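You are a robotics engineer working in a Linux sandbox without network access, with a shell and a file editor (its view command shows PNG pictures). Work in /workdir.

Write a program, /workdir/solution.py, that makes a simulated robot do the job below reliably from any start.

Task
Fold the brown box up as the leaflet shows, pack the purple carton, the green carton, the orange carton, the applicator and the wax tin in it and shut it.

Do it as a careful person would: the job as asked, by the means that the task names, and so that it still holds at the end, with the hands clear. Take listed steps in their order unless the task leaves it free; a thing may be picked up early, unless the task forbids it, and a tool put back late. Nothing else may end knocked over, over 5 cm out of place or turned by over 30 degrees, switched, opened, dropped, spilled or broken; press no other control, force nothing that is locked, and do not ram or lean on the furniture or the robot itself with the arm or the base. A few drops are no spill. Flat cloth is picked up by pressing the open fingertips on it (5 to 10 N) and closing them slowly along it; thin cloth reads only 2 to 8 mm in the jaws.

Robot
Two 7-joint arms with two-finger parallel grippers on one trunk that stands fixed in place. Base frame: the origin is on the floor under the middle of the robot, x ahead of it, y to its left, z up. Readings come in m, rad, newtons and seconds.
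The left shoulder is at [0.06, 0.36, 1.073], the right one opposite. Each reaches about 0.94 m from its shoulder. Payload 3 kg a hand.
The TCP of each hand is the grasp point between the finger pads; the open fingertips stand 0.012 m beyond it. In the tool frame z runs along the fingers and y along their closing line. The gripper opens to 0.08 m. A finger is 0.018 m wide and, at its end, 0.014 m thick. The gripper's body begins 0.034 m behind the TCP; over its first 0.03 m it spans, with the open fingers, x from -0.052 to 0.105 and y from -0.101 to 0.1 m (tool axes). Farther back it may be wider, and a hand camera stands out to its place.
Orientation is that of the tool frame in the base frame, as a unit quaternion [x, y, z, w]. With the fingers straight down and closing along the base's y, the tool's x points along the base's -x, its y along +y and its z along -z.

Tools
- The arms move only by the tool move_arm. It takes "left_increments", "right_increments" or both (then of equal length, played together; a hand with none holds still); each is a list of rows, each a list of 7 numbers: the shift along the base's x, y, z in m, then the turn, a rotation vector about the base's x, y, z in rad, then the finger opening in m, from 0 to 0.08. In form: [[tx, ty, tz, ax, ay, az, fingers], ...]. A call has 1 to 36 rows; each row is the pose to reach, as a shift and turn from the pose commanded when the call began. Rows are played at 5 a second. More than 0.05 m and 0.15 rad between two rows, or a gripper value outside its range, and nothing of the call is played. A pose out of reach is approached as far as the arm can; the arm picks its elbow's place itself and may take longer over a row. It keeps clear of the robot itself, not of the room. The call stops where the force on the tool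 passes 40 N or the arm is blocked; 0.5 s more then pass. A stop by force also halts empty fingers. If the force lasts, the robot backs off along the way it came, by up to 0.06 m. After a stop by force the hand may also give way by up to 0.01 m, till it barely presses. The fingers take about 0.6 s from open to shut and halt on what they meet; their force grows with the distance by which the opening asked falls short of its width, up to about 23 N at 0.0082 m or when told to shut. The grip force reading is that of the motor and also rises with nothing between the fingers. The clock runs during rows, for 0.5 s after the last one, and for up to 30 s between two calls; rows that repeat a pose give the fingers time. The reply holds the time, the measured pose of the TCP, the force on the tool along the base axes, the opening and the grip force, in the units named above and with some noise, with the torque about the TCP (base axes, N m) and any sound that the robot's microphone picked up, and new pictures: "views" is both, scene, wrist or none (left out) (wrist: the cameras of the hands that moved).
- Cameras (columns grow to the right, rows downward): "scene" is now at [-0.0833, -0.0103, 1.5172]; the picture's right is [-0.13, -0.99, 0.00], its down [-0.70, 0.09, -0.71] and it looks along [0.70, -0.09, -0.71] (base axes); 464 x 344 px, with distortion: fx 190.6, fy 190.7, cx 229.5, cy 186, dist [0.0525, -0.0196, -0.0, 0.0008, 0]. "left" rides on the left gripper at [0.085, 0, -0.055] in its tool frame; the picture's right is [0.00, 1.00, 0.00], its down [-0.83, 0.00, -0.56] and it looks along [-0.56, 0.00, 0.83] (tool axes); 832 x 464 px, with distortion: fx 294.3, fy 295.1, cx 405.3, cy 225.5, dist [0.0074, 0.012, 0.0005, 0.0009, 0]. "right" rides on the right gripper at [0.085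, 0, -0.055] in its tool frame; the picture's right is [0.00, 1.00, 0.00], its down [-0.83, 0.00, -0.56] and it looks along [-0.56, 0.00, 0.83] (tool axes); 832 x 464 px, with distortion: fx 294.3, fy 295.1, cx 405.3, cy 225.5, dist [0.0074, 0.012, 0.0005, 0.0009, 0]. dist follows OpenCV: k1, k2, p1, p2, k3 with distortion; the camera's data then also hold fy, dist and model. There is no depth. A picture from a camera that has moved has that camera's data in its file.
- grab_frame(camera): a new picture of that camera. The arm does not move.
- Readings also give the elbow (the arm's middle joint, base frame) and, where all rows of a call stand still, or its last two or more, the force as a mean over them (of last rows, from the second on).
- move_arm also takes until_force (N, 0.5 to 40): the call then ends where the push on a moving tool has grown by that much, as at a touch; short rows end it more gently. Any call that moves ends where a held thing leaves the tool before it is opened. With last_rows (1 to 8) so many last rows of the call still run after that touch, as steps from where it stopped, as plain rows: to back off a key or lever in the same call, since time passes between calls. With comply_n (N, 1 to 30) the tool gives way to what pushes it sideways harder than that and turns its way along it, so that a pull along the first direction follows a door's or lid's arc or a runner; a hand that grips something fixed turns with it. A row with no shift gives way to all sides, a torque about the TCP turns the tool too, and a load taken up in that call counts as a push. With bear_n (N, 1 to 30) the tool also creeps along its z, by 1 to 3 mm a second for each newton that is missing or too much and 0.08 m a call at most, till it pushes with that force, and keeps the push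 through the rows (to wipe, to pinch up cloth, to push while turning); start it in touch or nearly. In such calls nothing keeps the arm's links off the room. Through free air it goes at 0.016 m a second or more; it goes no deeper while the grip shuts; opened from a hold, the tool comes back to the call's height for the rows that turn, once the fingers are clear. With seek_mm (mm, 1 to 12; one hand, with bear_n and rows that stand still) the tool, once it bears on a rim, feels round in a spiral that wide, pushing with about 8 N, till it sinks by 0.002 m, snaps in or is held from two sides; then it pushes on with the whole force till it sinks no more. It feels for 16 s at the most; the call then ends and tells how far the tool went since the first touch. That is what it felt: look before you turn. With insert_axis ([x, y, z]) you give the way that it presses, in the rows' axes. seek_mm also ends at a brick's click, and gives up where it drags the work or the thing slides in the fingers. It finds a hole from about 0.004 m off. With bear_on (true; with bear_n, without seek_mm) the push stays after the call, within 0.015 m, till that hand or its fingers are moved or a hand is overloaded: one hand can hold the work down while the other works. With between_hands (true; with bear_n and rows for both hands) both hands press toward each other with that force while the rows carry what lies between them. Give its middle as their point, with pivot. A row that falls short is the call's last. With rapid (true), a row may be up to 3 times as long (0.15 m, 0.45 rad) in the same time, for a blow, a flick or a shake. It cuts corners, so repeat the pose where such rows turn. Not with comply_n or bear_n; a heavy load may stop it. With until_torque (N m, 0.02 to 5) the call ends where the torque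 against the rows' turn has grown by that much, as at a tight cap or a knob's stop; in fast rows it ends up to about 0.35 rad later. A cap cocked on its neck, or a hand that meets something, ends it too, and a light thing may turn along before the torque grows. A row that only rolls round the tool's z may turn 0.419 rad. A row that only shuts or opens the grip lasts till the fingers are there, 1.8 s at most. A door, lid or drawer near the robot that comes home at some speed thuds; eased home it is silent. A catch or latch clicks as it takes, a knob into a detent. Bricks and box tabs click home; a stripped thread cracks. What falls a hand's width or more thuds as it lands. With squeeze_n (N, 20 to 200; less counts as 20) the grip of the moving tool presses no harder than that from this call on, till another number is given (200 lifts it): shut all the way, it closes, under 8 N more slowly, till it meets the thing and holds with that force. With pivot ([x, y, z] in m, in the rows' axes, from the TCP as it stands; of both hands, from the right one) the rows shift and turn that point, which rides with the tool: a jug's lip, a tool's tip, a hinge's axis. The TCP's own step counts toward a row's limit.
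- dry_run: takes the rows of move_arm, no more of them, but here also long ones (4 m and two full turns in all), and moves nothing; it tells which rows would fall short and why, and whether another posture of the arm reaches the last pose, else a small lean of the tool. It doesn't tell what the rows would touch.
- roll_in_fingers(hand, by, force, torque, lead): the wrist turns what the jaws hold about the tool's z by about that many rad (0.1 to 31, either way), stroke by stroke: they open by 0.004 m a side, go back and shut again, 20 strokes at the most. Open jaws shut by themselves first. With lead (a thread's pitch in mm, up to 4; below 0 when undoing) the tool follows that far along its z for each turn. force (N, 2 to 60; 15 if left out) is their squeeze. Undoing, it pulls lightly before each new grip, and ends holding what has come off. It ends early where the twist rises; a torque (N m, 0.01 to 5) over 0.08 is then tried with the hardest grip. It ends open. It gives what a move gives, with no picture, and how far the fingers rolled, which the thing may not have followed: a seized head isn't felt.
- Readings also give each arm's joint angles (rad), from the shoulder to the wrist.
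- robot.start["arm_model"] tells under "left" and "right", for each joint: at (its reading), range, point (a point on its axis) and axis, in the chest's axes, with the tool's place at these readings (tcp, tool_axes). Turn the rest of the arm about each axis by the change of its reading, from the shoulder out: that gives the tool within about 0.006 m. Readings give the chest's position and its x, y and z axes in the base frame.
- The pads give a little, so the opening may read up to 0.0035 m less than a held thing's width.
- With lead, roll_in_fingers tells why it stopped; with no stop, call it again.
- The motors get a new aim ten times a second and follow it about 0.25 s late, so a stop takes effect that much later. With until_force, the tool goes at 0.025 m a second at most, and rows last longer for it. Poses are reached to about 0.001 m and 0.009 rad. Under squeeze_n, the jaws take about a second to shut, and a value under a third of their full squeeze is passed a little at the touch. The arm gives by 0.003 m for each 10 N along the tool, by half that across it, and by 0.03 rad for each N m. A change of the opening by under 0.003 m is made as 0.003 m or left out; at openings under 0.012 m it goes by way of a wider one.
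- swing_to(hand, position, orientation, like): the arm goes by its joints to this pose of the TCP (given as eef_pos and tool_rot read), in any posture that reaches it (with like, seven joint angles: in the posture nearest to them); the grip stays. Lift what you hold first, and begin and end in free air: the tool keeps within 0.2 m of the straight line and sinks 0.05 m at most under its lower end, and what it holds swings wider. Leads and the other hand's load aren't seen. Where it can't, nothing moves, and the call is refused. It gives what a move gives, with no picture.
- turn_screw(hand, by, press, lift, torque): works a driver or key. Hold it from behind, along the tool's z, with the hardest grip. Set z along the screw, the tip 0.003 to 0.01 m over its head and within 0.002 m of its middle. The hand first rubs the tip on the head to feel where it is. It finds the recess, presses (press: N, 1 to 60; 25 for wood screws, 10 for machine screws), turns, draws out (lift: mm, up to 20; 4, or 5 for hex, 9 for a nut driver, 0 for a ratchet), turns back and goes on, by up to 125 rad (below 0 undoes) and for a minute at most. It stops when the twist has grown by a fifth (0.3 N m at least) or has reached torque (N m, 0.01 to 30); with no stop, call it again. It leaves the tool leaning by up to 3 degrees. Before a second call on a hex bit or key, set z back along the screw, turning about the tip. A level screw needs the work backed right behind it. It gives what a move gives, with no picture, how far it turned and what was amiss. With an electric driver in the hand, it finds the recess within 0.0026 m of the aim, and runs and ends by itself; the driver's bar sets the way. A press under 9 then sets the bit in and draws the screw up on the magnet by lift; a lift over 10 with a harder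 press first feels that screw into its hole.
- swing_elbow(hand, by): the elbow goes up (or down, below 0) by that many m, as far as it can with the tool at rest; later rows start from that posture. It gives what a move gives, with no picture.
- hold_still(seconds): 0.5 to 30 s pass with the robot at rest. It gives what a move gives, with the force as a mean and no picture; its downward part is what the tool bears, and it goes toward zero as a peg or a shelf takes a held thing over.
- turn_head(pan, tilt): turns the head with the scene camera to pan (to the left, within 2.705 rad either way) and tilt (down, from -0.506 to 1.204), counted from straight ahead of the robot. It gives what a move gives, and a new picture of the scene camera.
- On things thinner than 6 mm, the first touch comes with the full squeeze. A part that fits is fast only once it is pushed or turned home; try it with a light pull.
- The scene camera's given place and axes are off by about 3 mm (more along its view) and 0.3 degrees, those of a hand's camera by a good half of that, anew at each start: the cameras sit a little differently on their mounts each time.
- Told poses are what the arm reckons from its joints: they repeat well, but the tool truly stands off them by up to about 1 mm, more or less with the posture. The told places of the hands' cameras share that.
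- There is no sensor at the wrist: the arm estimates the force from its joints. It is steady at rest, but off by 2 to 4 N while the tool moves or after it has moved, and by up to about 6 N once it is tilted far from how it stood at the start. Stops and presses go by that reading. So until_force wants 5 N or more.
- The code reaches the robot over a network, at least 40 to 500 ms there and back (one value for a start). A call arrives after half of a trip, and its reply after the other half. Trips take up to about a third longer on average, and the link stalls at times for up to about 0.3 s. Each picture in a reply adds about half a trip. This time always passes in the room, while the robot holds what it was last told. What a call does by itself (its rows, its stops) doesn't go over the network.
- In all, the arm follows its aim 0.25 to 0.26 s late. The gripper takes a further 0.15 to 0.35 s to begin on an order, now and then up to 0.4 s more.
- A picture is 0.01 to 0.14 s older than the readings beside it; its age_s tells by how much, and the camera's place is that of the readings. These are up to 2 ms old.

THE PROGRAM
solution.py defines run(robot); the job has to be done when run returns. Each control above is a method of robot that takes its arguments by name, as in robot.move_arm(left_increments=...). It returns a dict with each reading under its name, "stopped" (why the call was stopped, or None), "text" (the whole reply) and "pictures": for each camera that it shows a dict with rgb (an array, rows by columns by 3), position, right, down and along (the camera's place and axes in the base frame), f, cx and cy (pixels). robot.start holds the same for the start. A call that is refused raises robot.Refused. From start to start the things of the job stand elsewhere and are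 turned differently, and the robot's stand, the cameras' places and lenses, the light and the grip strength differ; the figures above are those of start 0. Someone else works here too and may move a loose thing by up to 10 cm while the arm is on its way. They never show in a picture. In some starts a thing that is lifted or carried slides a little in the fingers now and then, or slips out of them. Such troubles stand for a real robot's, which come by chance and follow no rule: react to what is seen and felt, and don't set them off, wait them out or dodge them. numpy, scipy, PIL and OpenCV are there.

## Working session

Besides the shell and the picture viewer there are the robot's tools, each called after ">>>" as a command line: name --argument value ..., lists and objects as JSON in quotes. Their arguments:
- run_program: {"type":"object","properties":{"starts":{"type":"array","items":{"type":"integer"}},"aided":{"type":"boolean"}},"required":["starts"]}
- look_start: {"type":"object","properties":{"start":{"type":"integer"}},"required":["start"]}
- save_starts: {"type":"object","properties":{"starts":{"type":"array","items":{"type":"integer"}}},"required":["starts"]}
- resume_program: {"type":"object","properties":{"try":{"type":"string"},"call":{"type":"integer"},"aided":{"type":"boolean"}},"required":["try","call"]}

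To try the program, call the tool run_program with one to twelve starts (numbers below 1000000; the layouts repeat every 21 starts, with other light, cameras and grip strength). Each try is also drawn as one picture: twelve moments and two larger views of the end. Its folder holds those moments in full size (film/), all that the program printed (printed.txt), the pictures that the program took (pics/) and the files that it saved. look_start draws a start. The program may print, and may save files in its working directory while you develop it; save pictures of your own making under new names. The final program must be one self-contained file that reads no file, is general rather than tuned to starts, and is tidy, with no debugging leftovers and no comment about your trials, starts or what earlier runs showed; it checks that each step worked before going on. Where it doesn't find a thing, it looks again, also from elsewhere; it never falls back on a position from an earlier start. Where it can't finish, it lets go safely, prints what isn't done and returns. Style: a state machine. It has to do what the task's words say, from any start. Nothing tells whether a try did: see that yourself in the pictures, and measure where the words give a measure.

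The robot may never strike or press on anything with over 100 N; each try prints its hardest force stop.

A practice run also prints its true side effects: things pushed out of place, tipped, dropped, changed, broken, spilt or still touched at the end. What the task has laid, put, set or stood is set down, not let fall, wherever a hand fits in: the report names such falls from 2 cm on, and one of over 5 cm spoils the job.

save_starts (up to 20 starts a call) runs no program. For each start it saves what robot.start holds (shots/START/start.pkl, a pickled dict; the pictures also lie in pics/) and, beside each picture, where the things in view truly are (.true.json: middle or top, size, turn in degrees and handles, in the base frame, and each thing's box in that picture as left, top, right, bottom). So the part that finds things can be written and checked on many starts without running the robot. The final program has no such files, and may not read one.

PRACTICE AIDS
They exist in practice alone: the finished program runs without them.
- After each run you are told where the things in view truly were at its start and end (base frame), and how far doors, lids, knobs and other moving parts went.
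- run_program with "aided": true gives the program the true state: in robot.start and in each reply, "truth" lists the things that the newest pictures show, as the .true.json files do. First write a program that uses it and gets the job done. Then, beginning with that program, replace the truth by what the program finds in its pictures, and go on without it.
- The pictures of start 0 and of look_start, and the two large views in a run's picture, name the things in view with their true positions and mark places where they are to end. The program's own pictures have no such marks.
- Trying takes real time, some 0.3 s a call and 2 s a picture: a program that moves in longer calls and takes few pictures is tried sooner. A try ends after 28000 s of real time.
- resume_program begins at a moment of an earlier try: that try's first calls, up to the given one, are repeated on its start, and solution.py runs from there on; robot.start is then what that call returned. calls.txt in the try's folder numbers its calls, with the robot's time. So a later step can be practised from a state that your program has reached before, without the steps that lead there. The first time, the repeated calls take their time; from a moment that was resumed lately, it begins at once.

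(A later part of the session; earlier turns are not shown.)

```bash
cd /workdir && ls dev runs | head -100
```

```text
dev:
b.sh
base0.py
base1.py
base2.py
c.py
exp.py
fold1.py
fold2.py
fold3.py
fold4.py
kin.py
m.py
steps.py
viz.py

runs:
002_start1
003_start0
004_start0
005_start8
006_start0
007_start0
008_start12
009_start12
010_start12
011_start0
012_start0
013_start0
014_start0
015_start0
016_start0
017_start0
018_start0
019_start0
020_start0
021_start0
022_start0
023_start0
024_start0
025_start0
026_start0
027_start0
028_start0
029_start0
030_start0
031_start0
032_start0
033_start0
034_start0
035_start0
036_start0
037_start0
038_start0
039_start0
040_start0
```

```bash
cd /workdir && cat dev/base2.py dev/fold4.py
```

```text
import math
import numpy as np
from scipy.spatial.transform import Rotation as Rot
np.set_printoptions(precision=4, suppress=True, linewidth=160)
HANDS = ('left', 'right')
TIP = 0.012
UP = np.array([0, 0, 1.0])
TABLE = 0.74
D = math.radians
SHOULDER = {'left': np.array([0.06, 0.36, 1.073]), 'right': np.array([0.06, -0.36, 1.073])}
def sind(a): return math.sin(D(a))
def cosd(a): return math.cos(D(a))
def atand(y, x): return math.degrees(math.atan2(y, x))
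def wrap(a): return (a + math.pi) % (2 * math.pi) - math.pi
def unit(v):
    v = np.asarray(v, float); return v / np.linalg.norm(v)
def R_axes(z, x=None, y=None):
    z = unit(z)
    if x is not None:
        y = unit(np.cross(z, x)); x = np.cross(y, z)
    else:
        x = unit(np.cross(y, z)); y = np.cross(z, x)
    return Rot.from_matrix(np.column_stack([x, y, z]))
def stretch(h, tip, R):
    z = R.apply([0, 0, 1]); d = tip - 0.219 * z - SHOULDER[h]
    a = d @ z
    return math.hypot(a, np.linalg.norm(d - a * z) - 0.088)
def extra(rep):
    t = rep['text'].split('head pan')[1].split('\n', 1)
    return t[1][:300] if len(t) > 1 else ''
def yaw_of(h, R):
    """hand's turn about the vertical, unwrapped to the wrist's range"""
    x = R.apply([-1, 0, 0]); z = R.apply([0, 0, 1])
    ax = np.cross(z, -UP); s = np.linalg.norm(ax)
    if s > 1e-6: x = Rot.from_rotvec(ax / s * math.atan2(s, -z[2])).apply(x)
    a = math.atan2(x[1], x[0]); mid = -1.45 if h == 'left' else 1.3
    return mid + wrap(a - mid)

class Arms:
    def __init__(self, robot):
        self.r = robot
        self.last = robot.start
        self.pose = {}
        self.open = {h: float(np.clip(robot.start[h + '_opening'], 0, 0.08)) for h in HANDS}
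        for h in HANDS: self.sync(h)
    def meas(self, h):
        return np.array(self.last[h + '_eef_pos']), Rot.from_quat(self.last[h + '_tool_rot'])
    def tip(self, h):
        p, R = self.meas(h); return p + R.apply([0, 0, TIP])
    def aim(self, h):
        p, R = self.pose[h]; return p + R.apply([0, 0, TIP]), R
    def force(self, h): return np.array(self.last[h + '_force'])
    def gap(self, h): return 1000 * self.last[h + '_opening']
    def grip(self, h): return self.last[h + '_gripper_force']
    def sync(self, h): self.pose[h] = self.meas(h)
    def dense(self, h, way, step, turn=0.13):
        t0, R0 = self.aim(h); g = self.open[h]
        out = []
        for w in way:
            t, R = np.array(w[0], float), w[1]
            if len(w) > 2 and w[2] is not None: g = w[2]
            if stretch(h, t, R) > 0.712: print('  far', h, t, round(stretch(h, t, R), 3))
            y0, y1 = yaw_of(h, R0), yaw_of(h, R)
            L0, L1 = R0 * Rot.from_euler('z', y0), R * Rot.from_euler('z', y1)
            rv = (L1 * L0.inv()).as_rotvec()
            n = max(1, int(math.ceil(max(np.linalg.norm(t - t0) / step, (np.linalg.norm(rv) + abs(y1 - y0)) / turn) - 1e-6)))
            for i in range(1, n + 1):
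                Ri = Rot.from_rotvec(rv * i / n) * L0 * Rot.from_euler('z', -(y0 + (y1 - y0) * i / n))
                out.append((t0 + (t - t0) * i / n - Ri.apply([0, 0, TIP]), Ri, g))
            t0, R0 = t, R
        return out
    def play(self, ways, step=0.04, views='none', **kw):
        P = {h: self.dense(h, w, step) for h, w in ways.items()}
        n = max(len(d) for d in P.values())
        for h in P: P[h] += [P[h][-1]] * (n - len(P[h]))
        k = 0
        while k < n:
            m = k + 1
            while m < min(n, k + 36) and all((P[h][m][1] * self.pose[h][1].inv()).magnitude() < 2.8 for h in P): m += 1
            args = {}
            for h, d in P.items():
                p0, R0 = self.pose[h]
                args[h + '_increments'] = [[float(v) for v in (*(p - p0), *(R * R0.inv()).as_rotvec(), g)] for p, R, g in d[k:m]]
            rep = self.last = self.r.move_arm(**args, views=views if m == n else 'none', **kw)
            ok = not rep['stopped']
            if not ok and 'held thing' in rep['stopped']:
                print('  (', rep['stopped'][11:200], ')')
                for h, d in P.items(): self.sync(h)
                k = min(n - 1, k + int(rep['stopped'].split()[3].strip(':')) - 1); continue
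            for h, d in P.items():
                p, R, g = d[m - 1]
                self.pose[h] = (p, R); self.open[h] = g
                if rep['stopped'] or 'bear_n' in kw: self.sync(h)
                else:
                    pm, Rm = self.meas(h)
                    e = np.linalg.norm(p - pm); a = (R * Rm.inv()).magnitude()
                    if e > 0.005 + 0.0007 * np.linalg.norm(self.force(h)) or a > 0.08:
                        print('  short', h, round(e, 4), round(a, 3), extra(rep)); self.sync(h); ok = False
            if not ok:
                if rep['stopped'] and 'as much as was asked' not in rep['stopped']: print('  STOP', rep['stopped'][:70])
                return False
            k = m
        return True
    def go(self, h, tip, R, g=None, **kw):
        return self.play({h: [(tip, R, g)]}, **kw)
    def shift(self, h, d, g=None, **kw):
        t, R = self.aim(h)
        return self.go(h, t + np.array(d), R, g, **kw)
    def rel(self, h, rows, views='none', **kw):
        self.last = self.r.move_arm(**{h + '_increments': [[float(v) for v in r] for r in rows]}, views=views, **kw); self.sync(h); self.open[h] = rows[-1][6]
        if self.last['stopped'] and 'as was asked' not in self.last['stopped']: print('  STOP', self.last['stopped'][:70])
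        return not self.last['stopped']
    def over(self, h, tip, R, z=0.88):
        """waypoints up, across and down"""
        t, R0 = self.aim(h); z = max(z, tip[2])
        way = [([t[0], t[1], z], R0)] if t[2] < z - 0.005 else []
        return way + [([tip[0], tip[1], max(z, tip[2])], R), (tip, R)]
    def travel(self, h, tip, R, g=None, z=0.88, **kw):
        self.sync(h)
        way = self.over(h, tip, R, z)
        way[-2] = (*way[-2], g)
        return self.play({h: way}, **kw)

class Frame:
    def __init__(self, c, yaw):
        self.o = np.array([c[0], c[1], TABLE]); self.R = Rot.from_euler('z', yaw); self.yaw = yaw
    def p(self, x, y, z): return self.o + self.R.apply([x / 1000, y / 1000, z / 1000])
    def v(self, x, y, z): return self.R.apply([x, y, z])
    def inv(self, p): return (self.R.inv().apply(np.array(p) - self.o) * 1000).round(1)
class Hinge:
    def __init__(self, B, o, u, xdir):
        self.o = B.p(*o); self.u = B.v(*u); self.xdir = B.v(*xdir)
    def p(self, a, b): return self.o + (self.u * a + UP * b) / 1000
    def R(self, psi): return R_axes(sind(psi) * self.u - cosd(psi) * UP, x=self.xdir)
    def inv(self, p): return np.array([(p - self.o) @ self.u, (p - self.o) @ UP]) * 1000

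SHORT = {'right side': 'RS', 'left side': 'LS', 'right front ear': 'RFE', 'right back ear': 'RBE', 'left front ear': 'LFE', 'left back ear': 'LBE', 'front wall': 'FW', 'wall top': 'WT', 'inner wall': 'IW', 'back wall': 'BW', 'lid': 'LID', 'lid flap': 'FL', 'right lid wing': 'RW', 'left lid wing': 'LW'}
import collections
ANG = collections.defaultdict(float)
THINGS = {}
def truth(rep, tag=None, only=None):
    T = {t['name']: t for t in rep.get('truth', [])}
    THINGS.update(T)
    now = {SHORT[n[10:]]: t['now'] for n, t in sorted(T.items()) if n[10:] in SHORT}
    ANG.update(now)
    b = T.get('brown box')
    if tag is not None:
        print(tag, ' '.join(f'{k}={v:.0f}' for k, v in now.items() if (abs(v) > 1.5 if only is None else k in only.split())), (*b['centre'][:2], b['yaw'], b['tilt']) if b else None, f"t={rep.get('time_s', 0):.0f}")
    return T
def frame_of(T):
    b = T['brown box']
    return Frame(b['centre'], math.radians(b['yaw']))

class Job:
    def __init__(self, robot):
        self.r = robot; self.A = Arms(robot)
        T = truth(robot.start)
        self.B = frame_of(T) if 'brown box' in T else None
    def see(self, tag=None, only=None, cam='scene'):
        rep = self.r.grab_frame(camera=cam)
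        T = truth(rep, tag, only)
        if 'brown box' in T: self.B = frame_of(T)
        return T
    def seen(self, tag=None, only=None):
        T = truth(self.A.last, tag, only)
        if 'brown box' in T: self.B = frame_of(T)
        return T

HINGES = {'RS': ((101.5, 0, 0), (1, 0, 0), (0, 1, 0), 53), 'LS': ((-101.5, 0, 0), (-1, 0, 0), (0, 1, 0), 53),
          'RW': ((97, 255, 0), (1, 0, 0), (0, 1, 0), 45), 'LW': ((-97, 255, 0), (-1, 0, 0), (0, 1, 0), 45),
          'FL': ((0, 317, 0), (0, 1, 0), (1, 0, 0), 45), 'IW': ((0, -150.5, 0), (0, -1, 0), (1, 0, 0), 52.5)}
def angle(part):
    return ANG['IW'] + ANG['WT'] if part == 'IW' else ANG[part]
def foot(H, d, psi, g, z=3):
    """pose with the inner finger standing d inside the crease"""
    k = g / 2 + 9
    return H.p(-d + k * cosd(psi), z + k * sind(psi)), H.R(psi)
def rows_from(ref, poses):
    t0, R0 = ref; p0 = t0 - R0.apply([0, 0, TIP])
    return [[*(t - R.apply([0, 0, TIP]) - p0), *(R * R0.inv()).as_rotvec(), g / 1000] for t, R, g in poses]
def edge_en(L, d, th, psi):
    a = d + L * cosd(th) + 1.5 * sind(th); b = L * sind(th) - 1.5 * cosd(th) - 1.5
    return a * cosd(psi) + b * sind(psi), -a * sind(psi) + b * cosd(psi)
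def jaw(L, d, th, psi):
    if th < 90 + psi: return edge_en(L, d, th, psi)[0] - 9
    return (d * sind(th) + 1.5 + 1.5 * cosd(th)) / sind(th - psi) - 9
def max_roll(g):
    w = 103 - g / 2 - 9
    return math.degrees(math.acos(4 / math.hypot(46, w)) - math.atan2(w, 46))
def roll_of(A, h, H):
    return math.degrees(math.asin(A.meas(h)[1].apply([0, 0, 1]) @ H.u))
def state(J, h, H, table=0):
    A = J.A; p = roll_of(A, h, H); t = H.inv(A.tip(h)); g = A.gap(h); f = A.force(h)
    return f'psi {p:.1f} a {t[0] - (g / 2 + 9) * cosd(p):.1f} zB {t[1] + g / 2 * sind(p) - table:.1f} F {f @ H.u:.0f},{f[2]:.0f} g {g:.1f} gf {A.grip(h):.0f}'
def seat(J, H, L, h, n, dz=0.0, push=1.0, d=26):
    """inner finger pressing the sheet, outer finger on the table against the panel's edge"""
    A = J.A; g = L + d - 9; psi = -math.degrees(3.9 / (g + 9))
    A.travel(h, *foot(H, d - 5, psi, g, 10), g / 1000, z=J.zt)
    A.go(h, *foot(H, d - 5, psi, g, 0), step=0.001, until_force=5)
    table = H.inv(A.tip(h))[1] + (g / 2 + 9) * sind(roll_of(A, h, H))
    A.shift(h, -H.u * 0.007 + UP * 0.0006, step=0.002)
    ahead = H.u[0]
    m = 7
    poses = []
    for i in range(1, m + 2):
        s = min(1, i / m)
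        poses.append((*foot(H, s * push, psi + s * (0.6 + n * 0.07 - 0.5 * ahead), g, 3 - (1.2 + 0.45 * n) * s), g))
    rows = rows_from(foot(H, 0, psi, g), poses)
    for i, r in enumerate(rows): r[0] -= 0.0001 * n * min(1, (i + 1) / m)
    if not A.rel(h, rows): return None
    for i in range(3):
        p = roll_of(A, h, H); zb = H.inv(A.tip(h))[1] + g / 2 * sind(p) - table - dz
        if J.verbose: print('    seat', state(J, h, H, table))
        lack = n - A.force(h)[2]
        if abs(zb) < 0.2 and abs(lack) < 4: break
        turn = -math.degrees(zb / (g + 9))
        if not A.rel(h, rows_from(foot(H, 0, p, g), [(*foot(H, 0, p + turn * s, g, 3 - 0.4 * lack * s), g) for s in (0.33, 0.67, 1)])): return None
    return table
def squeeze(J, H, h, psi, first=4.6, want=5.5):
    """closes on the edge in steps till the jaws carry a load"""
    A = J.A; e = H.u * cosd(psi) + UP * sind(psi); ga = A.open[h] * 1000
    for i in range(3):
        ga -= first if i == 0 else 3.1
        if not A.rel(h, [[*(-e * 0.0005), 0, 0, 0, ga / 1000]] * 3): return None
        if A.grip(h) > want: break
    return ga
def leave(J, H, h):
    A = J.A; A.sync(h)
    up = min(0.011, 0.003 + 0.0004 * max(A.force(h)[2], 0))
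    z = A.tip(h)[2] + 0.003
    for i in range(3):
        if A.rel(h, [[0, 0, v, 0, 0, 0, A.open[h]] for v in (up / 2, up)]) or A.tip(h)[2] > z: break
    t, R = A.aim(h); e = R.apply([0, 1, 0]); e *= np.sign(e @ H.u); g0 = A.gap(h) / 1000
    way = [(t + e * (g - g0) / 2, R, g) for g in np.linspace(g0, 0.08, 2 + int((0.08 - g0) / 0.01))[1:]]
    t = way[-1][0] - R.apply([0, 0, 0.03])
    if not A.play({h: way + [(t, R), (t + UP * 0.05, H.R(0))]}, views='wrist'):
        A.play({h: [(*way[-1][:2], 0.08), (t, R), (t + UP * 0.05, H.R(0))]}, views='wrist')
    A.sync(h)
def lift1(J, H, L, part, h='right'):
    A = J.A; d = 1.8 if part == 'IW' else 9
    if seat(J, H, L, h, 19, 0.1, d=d) is not None:
        ga = squeeze(J, H, h, 0, 4.8, 6)
        if ga is not None:
            g = A.gap(h)
            A.rel(h, rows_from(foot(H, 0, 0, g), [(*foot(H, p / 20 * d / 26, p, g - min(3, p / 10) * d / 26), ga) for p in np.linspace(1.25, max_roll(g) + 3.5, 14)]), views='wrist')
            truth(A.last); print(f'  l1 {part} th {angle(part):.0f}', state(J, h, H))
    leave(J, H, h)
def stand(J, H, d, psi, h, n):
    """inner finger of the open hand pressing the sheet d inside the crease"""
    A = J.A
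    t, R = foot(H, d - 4, psi, 80, 4.8)
    back = -R.apply([0, 0, 1])
    A.sync(h)
    A.play({h: A.over(h, t + back * 0.035, R, J.zt) + [(t + back * 0.006, R, 0.08)]})
    A.sync(h)
    A.play({h: [(t, R), foot(H, d + 1.5, psi, 80, 4.8)]}, step=0.002)
    z = H.inv(A.tip(h))[1] - 49 * sind(roll_of(A, h, H))
    m = 8; poses = []
    for i in range(1, m + 2):
        s = min(1, i / m)
        poses.append((*foot(H, s, psi + s * (n * 0.07 - 0.5 * H.u[0]), 80, z - (z - 3 + 0.45 * n) * s), 80))
    rows = rows_from(foot(H, 0, psi, 80, z), poses)
    for i, r in enumerate(rows): r[0] -= 0.0001 * n * min(1, (i + 1) / m)
    if not A.rel(h, rows): return False
    for i in range(2):
        lack = n - A.force(h)[2]
        if J.verbose: print('    stand', state(J, h, H))
        if abs(lack) < 3: break
        if not A.rel(h, [[0, 0, -0.0004 * lack * s, 0, 0, 0, 0.08] for s in (0.33, 0.67, 1)]): return False
    return True
def plan_pass(L, s, top):
    for psi0 in np.arange(-1 if s < 9 else 0.5, 26):
        d = 89 / cosd(psi0) - (L * cosd(s) + 1.5 * sind(s)) - (L * sind(s) - 3) * math.tan(D(psi0))
        n0 = edge_en(L, d, s, psi0)[1]
        if n0 < 23: break
    ga = 74 if s < 9 else 75.4 if s < 22 else 76.9
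    rows = [(psi0, 79, ga)] * 3; th = s; psi = psi0; g = 80
    while psi + 2.5 < max_roll(g) - 1 and th < top:
        psi += 2.5
        while edge_en(L, d, th, psi)[1] < n0 and th < 90 + psi: th += 0.25
        g = jaw(L, d, th, psi)
        if g - 3 <= ga - 3.05: ga = g - 3
        rows.append((psi, g - 1, ga))
    if n0 > 18:
        while th < min(top, 90 + psi + 14) and g > 17:
            g -= 3.05; psi = min(psi, max_roll(g - 2))
            while jaw(L, d, th, psi) > g and th < top: th += 0.25
            rows.append((psi, g - 1, g - 3))
        r = (g + 9) * sind(psi) / sind(th)
        while th < top:
            th = min(top, th + 5)
            a, b = d + r * cosd(th) + 1.5 * sind(th), r * sind(th) - 1.5 * cosd(th) - 1.5
            psi = atand(b, a); ga = rows[-1][2]; g = math.hypot(a, b) - 9
            rows.append((psi, g, g - 2 if g - 2 <= ga - 3.05 else ga))
    return d, psi0, n0, th, rows
def lift2(J, H, L, s, top, part, h='right', n=20):
    A = J.A
    d, psi0, n0, th, rows = plan_pass(L, s, top)
    if stand(J, H, d, psi0, h, n):
        ref = foot(H, 0, psi0, 80); ok = True
        while rows and ok:
            poses = [(*foot(H, 0, p, ge), ga) for p, ge, ga in rows[:36]]; rows = rows[36:]
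            ok = A.rel(h, rows_from(ref, poses), views='none' if rows else 'wrist'); ref = poses[-1][:2]
        truth(A.last); print(f'  l2 {part} d={d:.0f} n={n0:.0f} plan {th:.0f} th {angle(part):.0f}', state(J, h, H))
    leave(J, H, h)
def raise_panel(J, part, want, top=145, h='right'):
    for i in range(7):
        o, u, x, L = HINGES[part]; H = Hinge(J.B, o, u, x); s = angle(part)
        if s >= want: return True
        if s < 3.8 or part == 'IW' and ANG['IW'] < 3.5 and s < 6: lift1(J, H, L, part, h)
        else: lift2(J, H, L, s, top, part, h)
        J.seen('rel', part + (' WT FW' if part == 'IW' else ''))
    raise RuntimeError('panel not raised')
def carry(J, G, wall='RS', h='right'):
    """slides the box by one of its raised walls"""
    A, B = J.A, J.B; s = angle(wall); o, u, x, L = HINGES[wall]
    def pose(F, r):
        H = Hinge(F, o, u, x); return H.p(r * cosd(s), 1.5 + r * sind(s)), H.R(s - 90)
    A.sync(h)
    A.play({h: A.over(h, *pose(B, 75), J.zt) + [(*pose(B, 70), 0.03), pose(B, 33)]}, step=0.015)
    A.shift(h, [0, 0, 0], 0.0)
    A.go(h, *pose(G, 33), step=0.012)
    A.shift(h, [0, 0, 0], 0.03)
    t, R = pose(G, 80)
    A.play({h: [(t, R), (t + UP * 0.05, R, 0.08)]}, step=0.02, views='wrist'); J.seen('carry')
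def flatten(J, part, top, h='right', r=40, n=18, split=1):
    """the outer fingertip pushes a standing panel over and down while the inner finger holds the sheet"""
    A = J.A; o, u, x, L = HINGES[part]; H = Hinge(J.B, o, u, x); s = angle(part)
    for psi0 in np.arange(24, 0, -1.0):
        d = 89 / cosd(psi0) - (L * cosd(s) + 1.5 * sind(s)) - (L * sind(s) - 3) * math.tan(D(psi0))
        if edge_en(L, d, s, psi0)[1] > 20: break
    rows = []; g = 80; psi = psi0; th = s
    while th < 90 + psi:
        g -= 3.05; psi = min(psi + 2, max_roll(g - 2) - 1)
        while jaw(L, d, th, psi) > g and th < top: th += 0.25
        rows.append((psi, g - 1, g - 2))
    r = (g + 9) * sind(psi) / sind(th); ga = rows[-1][2]; k = len(rows)
    while th < top:
        th = min(top, th + 4)
        a, b = d + r * cosd(th) + 1.5 * sind(th), r * sind(th) - 1.5 * cosd(th) - 1.5
        psi = atand(b, a); g = math.hypot(a, b) - 9
        if g - 2 <= ga - 3.05: ga = g - 2
        rows.append((psi, g, ga))
    print(f'  flatten d={d:.0f} psi0={psi0} r={r:.0f} rows {k}/{len(rows)}')
    if stand(J, H, d, psi0, h, n):
        ref = foot(H, 0, psi0, 80)
        cuts = [0] + [len(rows) - 2 * i for i in range(split - 1, 0, -1)] + [len(rows)]
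        for a, b in zip(cuts, cuts[1:]):
            poses = [(*foot(H, 0, p, ge), ga) for p, ge, ga in rows[a:b]]
            ok = A.rel(h, rows_from(ref, poses), views='wrist'); ref = poses[-1][:2]
            truth(A.last); print(f'  fl {part} th {angle(part):.0f} ears {ANG["RFE"]:.0f} {ANG["LFE"]:.0f}', state(J, h, H))
            if not ok: break
    leave(J, H, h); J.seen('rel', part + ' RFE RBE LFE LBE')
```

```bash
cd /workdir && cat dev/steps.py dev/exp.py dev/b.sh dev/c.py dev/m.py dev/viz.py
```

```text
def hold(J, h, X, Y, cam, g=70, n=20, pitch=0):
    """presses the sheet on the table with both fingertips, and keeps pressing"""
    A, B = J.A, J.B; c = B.v(*cam, 0); R = R_axes(-UP * cosd(pitch) - c * sind(pitch), x=c); z = 3 + 8 * sind(pitch)
    A.travel(h, B.p(X, Y, z + 9), R, g / 1000, z=0.86)
    A.sync(h)
    A.go(h, B.p(X, Y, z + 1.5), R, step=0.003)
    depth = 1.5 + 0.42 * n
    A.rel(h, [[-0.0001 * n * s, 0, -depth * s / 1000, 0, 0, 0, g / 1000] for s in np.linspace(0.125, 1, 8)])
    f = A.force(h)[2]
    ok = A.rel(h, [[0, 0, 0, 0, 0, 0, g / 1000]] * 3, bear_n=n, bear_on=True)
    print('  hold', h, round(f), A.force(h).round(0), J.B.inv(A.tip(h)))
    return ok
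def unhold(J, h, z=0.1):
    A = J.A; g = A.open[h]
    A.rel(h, [[0, 0, v, 0, 0, 0, g] for v in [0.005, 0.012] + list(np.arange(0.04, z + 0.001, 0.04))])
def sweep_ear(J, h, sx, sy, top=148, cam=1):
    A, B = J.A, J.B; side = angle('RS' if sx > 0 else 'LS'); ear = ANG[('R' if sx > 0 else 'L') + ('BE' if sy > 0 else 'FE')]
    R = R_axes(-UP, x=B.v(cam, 0, 0))
    def at(phi, gap=0.0):
        x = 101.5 + 15 * cosd(side + 6 * cosd(phi)); e = np.array([-sind(phi), cosd(phi)]); m = np.array([-cosd(phi), -sind(phi)])
        half = 9 * abs(m[0]) + (14 + 10 * abs(m[1]) ** 4) * abs(m[1])
        p = np.array([x, 88.5]) + 42 * e - (half + 1.5 + gap) * m
        return B.p(sx * p[0], sy * p[1], 14), R
    A.travel(h, *at(ear, 14), 0.0, z=0.85)
    A.play({h: [at(p) for p in np.linspace(ear, top, 17)]}, views='wrist'); J.seen(f"  ear {A.force('left').round()}", 'RS LS RFE LFE RBE LBE')
    t = at(0.6 * (top - 14) - 8, 4)[0]
    A.play({h: [at(p) for p in np.linspace(top - 15, 0.6 * (top - 14) - 8, 4)] + [(t, R), (t + UP * 0.09, R)]}, views='wrist'); J.seen('ear', 'RS LS RFE LFE RBE LBE')
def park(J, h):
    s = 1 if h == 'left' else -1
    J.A.travel(h, np.array([0.52, 0.22 if s > 0 else -0.5, 0.98]), R_axes(-UP, x=[0, s, 0]), z=0.9)
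def ears(J):
    park(J, 'right')
    hold(J, 'left', 47, -152, (1, 0), 80, 22)
    sweep_ear(J, 'right', 1, 1, 125)
    sweep_ear(J, 'right', -1, 1, 125)
    sweep_ear(J, 'right', -1, -1, cam=-1)
    unhold(J, 'left')
    hold(J, 'right', 0, 170, (0, 1), 80)
    sweep_ear(J, 'left', 1, -1)

FRONT = 'FW WT IW RS LS RFE LFE'
def pull_front(J, h='left', X=0, top=78):
    A, B = J.A, J.B; H = Hinge(B, (X, -91.5, 0), (0, -1, 0), (1, 0, 0)); a0 = angle('IW') + ANG['FW']
    def at(th, a, s=33):
        return H.p(59 * cosd(th) + s * cosd(a), 1.5 + 59 * sind(th) + s * sind(a)), H.R(a - 90)
    A.sync(h)
    A.play({h: A.over(h, *at(0, a0, 85), 0.88) + [(*at(0, a0, 80), 0.04), at(0, a0)]}, step=0.02)
    A.shift(h, [0, 0, 0], 0.0); print('  gap', A.gap(h))
    a1 = 90
    A.play({h: [at(t, a0 + (a1 - a0) * min(1, t / 50)) for t in np.linspace(0, top, 20)[1:]]}, views='wrist'); J.seen(f'  pull {A.force(h).round()}', FRONT)
    A.play({h: [at(t, a1 - (top - t) * 0.4) for t in np.linspace(top, 42, 5)[1:]]})
    a = a1 - (top - 42) * 0.4
    A.play({h: [(*at(42, a), 0.04), at(42, a), at(42, a), at(42, a, 85)]}, views='wrist'); J.seen('pull', FRONT)
def roll_front(J, h='left', X=0):
    A, B = J.A, J.B; H = Hinge(B, (X, -91.5, 0), (0, -1, 0), (1, 0, 0)); th0 = ANG['FW']; a0 = angle('IW') + th0
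    def pose(u, z, psi, g):
        """inner finger's inner tip corner at u, z"""
        return H.p(u + g / 2 * cosd(psi), z + g / 2 * sind(psi)), H.R(psi), g / 1000
    def push(th, a, psi, g, r=30):
        p = np.array([59 * cosd(th) + r * cosd(a) + 1.5 * sind(a), 1.5 + 59 * sind(th) + r * sind(a) - 1.5 * cosd(a)])
        p += 14 * np.array([cosd(psi), sind(psi)]) * np.clip((190 + psi - a) / 20, 0, 1)
        return pose(*p, psi, g)
    t, R, g = push(th0, a0, -22, 50); t = t + H.u * 0.012
    A.travel(h, t, R, g, z=0.89)
    segs = [[push(th0 + (85 - th0) * s, a0 + (125 - a0) * s, -22 - 20 * s, 50) for s in np.linspace(0, 1, 8)],
            [push(86, 140, -42, 56), push(88, 155, -42, 48), pose(-30, 66, -40, 42)],
            [pose(-30, 57, -33, 38), pose(-29, 49, -24, 34), pose(-26, 40, -12, 29)],
            [pose(-23, 33, -4, 25), pose(-19, 28, 0, 21)], [pose(-15, 25, 0, 17), pose(-12, 24, 0, 13)], [pose(-9, 24, 0, 9), pose(-7, 24, 0, 0)]]
    for i, seg in enumerate(segs):
        if i == 2: unhold(J, 'right'); park(J, 'right')
        ok = A.play({h: seg}, step=0.005, views='wrist'); J.seen(f'  roll {A.force(h).round()} g {A.gap(h):.1f} gf {A.grip(h):.0f}', FRONT)
        if not ok: return
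    print(list(A.last), extra(A.last))
    A.shift(h, [0, 0, 0], 0.04); A.shift(h, UP * 0.12, views='wrist'); J.seen('roll', FRONT)

def run(robot):
    J = Job(robot); A = J.A; J.zt = 0.85; J.verbose = False
    J.see('start')
    ears(J)
    unhold(J, 'right'); park(J, 'left')
    J.see('ears')
    if min(ANG[e] for e in ('LFE', 'RFE', 'LS', 'RS')) < 72: return
    raise_panel(J, 'IW', 50, 130)
    hold(J, 'right', 0, 25, (0, 1), 80, 22, 15)
    pull_front(J)
    roll_front(J)
#!/bin/bash
cd /workdir; cat dev/base2.py dev/fold4.py dev/steps.py dev/exp.py > solution.py 2>/dev/null; python3 -c "import ast;ast.parse(open('solution.py').read())"
#!/usr/bin/env python3
"""c.py RUN t0 t1 -> calls with end time and duration"""
import sys,glob
run=glob.glob(f'/workdir/runs/{sys.argv[1]}_*')[0]
L=[l.split() for l in open(run+'/calls.txt')]; p=0; out=[]
for l in L:
    t=float(l[1])
    if float(sys.argv[2])<=t<=float(sys.argv[3]): out.append(f"{l[0]}:{t:.0f}(+{t-p:.1f}{'' if l[3]=='move_arm' else ' '+l[3]})")
    p=t
print(' '.join(out))
#!/usr/bin/env python3
"""montage: m.py run idx_cam ... (rot 180 for wrist)"""
import sys, glob
from PIL import Image, ImageDraw
run=glob.glob(f'/workdir/runs/{sys.argv[1]}_*')[0]
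args=sys.argv[2:]
sc=1.0; cols=2
fs=[]
for a in args:
    if a.startswith('s='): sc=float(a[2:])
    elif a.startswith('c='): cols=int(a[2:])
    else: fs+=sorted(glob.glob(f'{run}/pics/{a}*.png'))
W,H=int(832*sc),int(464*sc)
M=Image.new('RGB',(W*min(cols,len(fs)),H*((len(fs)+cols-1)//cols)))
for i,f in enumerate(fs):
    m=Image.open(f).convert('RGB')
    if 'scene' in f:
        w,h=m.size; m=m.crop((w*0.2,h*0.25,w*0.85,h*0.25+w*0.65*464/832))
    else: m=m.rotate(180)
    m=m.resize((W,H),Image.LANCZOS); ImageDraw.Draw(m).text((4,4),f.split('/')[-1],fill=(255,0,0))
    M.paste(m,((i%cols)*W,(i//cols)*H))
M.save('/workdir/tmp/a.png')
import json, numpy as np, cv2
from PIL import Image
def load(path):
    c=json.load(open(path.replace('.png','.json')))
    c={k:(np.array(v) if isinstance(v,list) else v) for k,v in c.items()}
    c['rgb']=np.array(Image.open(path).convert('RGB'))
    return c
def project(c,P):
    P=np.asarray(P,float)-c['position']
    z=P@c['along']; x=(P@c['right'])/z; y=(P@c['down'])/z
    k1,k2,p1,p2,k3=c.get('dist',np.zeros(5))
    r2=x*x+y*y; s=1+k1*r2+k2*r2*r2+k3*r2**3
    xd=x*s+2*p1*x*y+p2*(r2+2*x*x); yd=y*s+p1*(r2+2*y*y)+2*p2*x*y
    return np.stack([c['f']*xd+c['cx'],c.get('fy',c['f'])*yd+c['cy']],-1)
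def ortho(c,o,ex,ey,xr,yr,res):
    xs=np.arange(xr[0],xr[1],res); ys=np.arange(yr[0],yr[1],res)
    X,Y=np.meshgrid(xs,ys)
    P=np.array(o)+X[...,None]*np.array(ex)+Y[...,None]*np.array(ey)
    uv=project(c,P).astype(np.float32)
    return cv2.remap(c['rgb'],uv[...,0],uv[...,1],cv2.INTER_CUBIC)
```

>>> resume_program --try "040_start0" --call 89 --aided true

```text
start 0: the program ran to its end; ended at 270 s after 27 calls; force stops 1, the hardest at 40 N; side effects: none; picture: runs/041_start0/film.png
truly, at the start (base frame, m): brown box middle [0.702, -0.223, 0.741], turned 176.0 degrees; purple carton middle [0.873, 0.088, 0.757], turned 68.0 degrees; brown box inside top [0.702, -0.224, 0.743], turned 176.0 degrees; green carton middle [0.813, 0.113, 0.753], turned 68.0 degrees; orange carton middle [0.753, 0.137, 0.754], turned 68.0 degrees; applicator middle [0.699, 0.16, 0.755], turned 68.0 degrees; wax tin middle [0.639, 0.184, 0.754], turned 68.0 degrees; brown box right side middle [0.574, -0.214, 0.741], turned to 0.0 degrees (shut 90.0, open 0.0); brown box right front ear middle [0.583, -0.096, 0.741], turned to -0.0 degrees (shut 90.0, open 0.0); brown box right back ear middle [0.566, -0.331, 0.741], turned to 0.0 degrees (shut 90.0, open 0.0); brown box front wall middle [0.711, -0.105, 0.741], turned to -0.0 degrees (shut 90.0, open 0.0); brown box back wall middle [0.694, -0.341, 0.741], turned to -0.0 degrees (shut 90.0, open 0.0); blue goods tray middle [0.757, 0.136, 0.744], turned 68.0 degrees; brown box wall top middle [0.713, -0.075, 0.741], turned to -0.0 degrees (shut 90.0, open 0.0); brown box right lid wing middle [0.568, -0.448, 0.741], turned to 0.0 degrees (shut 90.0, open 0.0); brown box inner wall middle [0.715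, -0.046, 0.741], turned to -0.0 degrees (shut 90.0, open 0.0)
truly, at the end (base frame, m): brown box middle [0.612, -0.17, 0.741], turned -175.0 degrees; purple carton middle [0.873, 0.088, 0.757], turned 68.0 degrees; brown box inside top [0.612, -0.172, 0.743], turned -175.0 degrees; green carton middle [0.813, 0.113, 0.753], turned 68.0 degrees; orange carton middle [0.753, 0.137, 0.754], turned 68.0 degrees; applicator middle [0.699, 0.16, 0.755], turned 68.0 degrees; wax tin middle [0.639, 0.184, 0.754], turned 68.0 degrees; brown box front wall middle [0.601, -0.052, 0.742], turned to 0.0 degrees (shut 90.0, open 0.0); brown box wall top middle [0.599, -0.022, 0.742], turned to -0.1 degrees (shut 90.0, open 0.0); brown box right front ear middle [0.489, -0.065, 0.768], turned to -22.6 degrees (shut 90.0, open 0.0); brown box inner wall middle [0.596, 0.007, 0.742], turned to 0.1 degrees (shut 90.0, open 0.0); brown box right side middle [0.51, -0.179, 0.768], turned to 89.0 degrees (shut 90.0, open 0.0); brown box left front ear middle [0.709, -0.043, 0.767], turned to -7.3 degrees (shut 90.0, open 0.0); brown box left side middle [0.716, -0.161, 0.768], turned to 83.0 degrees (shut 90.0, open 0.0); brown box left back ear middle [0.726, -0.278, 0.768], turned to 1.9 degrees (shut 90.0, open 0.0); brown box back wall middle [0.622, -0.288, 0.741], turned to 0.0 degrees (shut 90.0, open 0.0)
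truly, parts that move: brown box right side turns from 90 (shut) to 0 (open) degrees: 0 at the start, 0 to 96.7 on the way, 89 at the end; brown box right front ear turns from 90 (shut) to 0 (open) degrees: -0 at the start, -22.7 to -0 on the way, -22.6 at the end; brown box right back ear turns from 90 (shut) to 0 (open) degrees: 0 at the start, -22.9 to 6.7 on the way, 3.5 at the end; brown box front wall turns from 90 (shut) to 0 (open) degrees: -0 at the start, -0 to 0.3 on the way, 0 at the end; brown box back wall turns from 90 (shut) to 0 (open) degrees: -0 at the start, -0.6 to 0.1 on the way, 0 at the end; brown box wall top turns from 90 (shut) to 0 (open) degrees: -0 at the start, -0.1 to -0 on the way, -0.1 at the end; brown box right lid wing turns from 90 (shut) to 0 (open) degrees: 0 at the start, 0 to 0.2 on the way, 0.2 at the end; brown box inner wall turns from 90 (shut) to 0 (open) degrees: -0 at the start, -0 to 0.1 on the way, 0.1 at the end
start LFE=-7 LS=83 RBE=-23 RFE=-23 RS=89 (0.63, -0.221, 180.0, 0) t=0
  hold left 17 [-3.  5. 23.] [  47.5 -152.3    2.8]
  STOP stopped in row 15 (left hand): the force on the tool passed its limit 
  ear [ 2. -1.  1.] RBE=7 RFE=-23 RS=97 (0.658, -0.205, -172.0, 0) t=233
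ear LFE=-7 RBE=4 RFE=-23 RS=90 (0.665, -0.198, -170.0, 0) t=236
  ear [0. 1. 2.] LBE=3 LFE=-7 LS=94 RFE=-23 (0.615, -0.17, -175.0, 0) t=243
ear LBE=2 LFE=-7 LS=83 RFE=-23 RS=89 (0.614, -0.171, -175.0, 0) t=246
  short right 0.1047 0.447 stops so far: 1, the hardest at 40 N
  short right 0.1193 0.447 stops so far: 1, the hardest at 40 N
  ear [1. 0. 1.] LBE=2 LFE=-7 LS=83 RFE=-23 RS=89 (0.614, -0.17, -175.0, 0) t=255
  short right 0.0765 0.447 stops so far: 1, the hardest at 40 N
ear LBE=2 LFE=-7 LS=83 RFE=-23 RS=89 (0.614, -0.17, -175.0, 0) t=256
  short right 0.2555 0.906 stops so far: 1, the hardest at 40 N
  short right 0.1072 0.379 stops so far: 1, the hardest at 40 N
  hold right 1 [-1. -1.  2.] [-108.4  -34.8  117.5]
  STOP stopped in row 1 (left hand): the arm was blocked (hand on something o
  STOP stopped in row 1 (right hand): the arm was blocked (forearm on the oth
  ear [1. 0. 1.] LBE=2 LFE=-7 LS=83 RFE=-23 RS=89 (0.612, -0.17, -175.0, 0) t=264
  short left 0.1132 0.051 stops so far: 3, the hardest at 40 N
ear LBE=2 LFE=-7 LS=83 RFE=-23 RS=89 (0.612, -0.17, -175.0, 0) t=266
  short left 0.3375 1.607 stops so far: 3, the hardest at 40 N
ears LBE=2 LFE=-7 LS=83 RFE=-23 RS=89 (0.612, -0.17, -175.0, 0) t=0
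```

```bash
cd /workdir && ls runs/041_start0/pics | head -30; cat runs/041_start0/calls.txt | tail -32; python3 dev/m.py 041 '00[0-9]_right' s=0.7 c=2
```

```text
119_right.json
119_right.png
120_scene.json
120_scene.png
128_right.json
128_right.png
129_right.json
129_right.png
132_right.json
132_right.png
133_right.json
133_right.png
137_right.json
137_right.png
138_right.json
138_right.png
145_left.json
145_left.png
146_left.json
146_left.png
150_scene.json
150_scene.png
85 207.6 s move_arm
86 209.0 s move_arm
87 210.1 s move_arm
88 211.5 s move_arm
89 213.5 s move_arm
90 213.9 s grab_frame
91 217.2 s move_arm
92 220.7 s move_arm
93 222.1 s move_arm
94 224.4 s move_arm
95 225.8 s move_arm
96 229.8 s move_arm
97 233.4 s move_arm
98 235.9 s move_arm
99 239.0 s move_arm
100 243.2 s move_arm
101 245.7 s move_arm
102 252.8 s move_arm
103 253.7 s move_arm
104 254.7 s move_arm
105 255.8 s move_arm
106 256.9 s move_arm
107 258.8 s move_arm
108 259.9 s move_arm
109 261.3 s move_arm
110 262.5 s move_arm
111 263.3 s move_arm
112 264.4 s move_arm
113 266.1 s move_arm
114 267.9 s move_arm
115 269.0 s move_arm
116 269.3 s grab_frameTraceback (most recent call last):
    fh = fp.fileno()
         ^^^^^^^^^
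AttributeError: '_idat' object has no attribute 'fileno'

During handling of the above exception, another exception occurred:

Traceback (most recent call last):
  File "/workdir/dev/m.py", line 22, in <module>
    M.save('/workdir/tmp/a.png')
    ~~~~~~^^^^^^^^^^^^^^^^^^^^^^
ValueError: cannot write empty image
```

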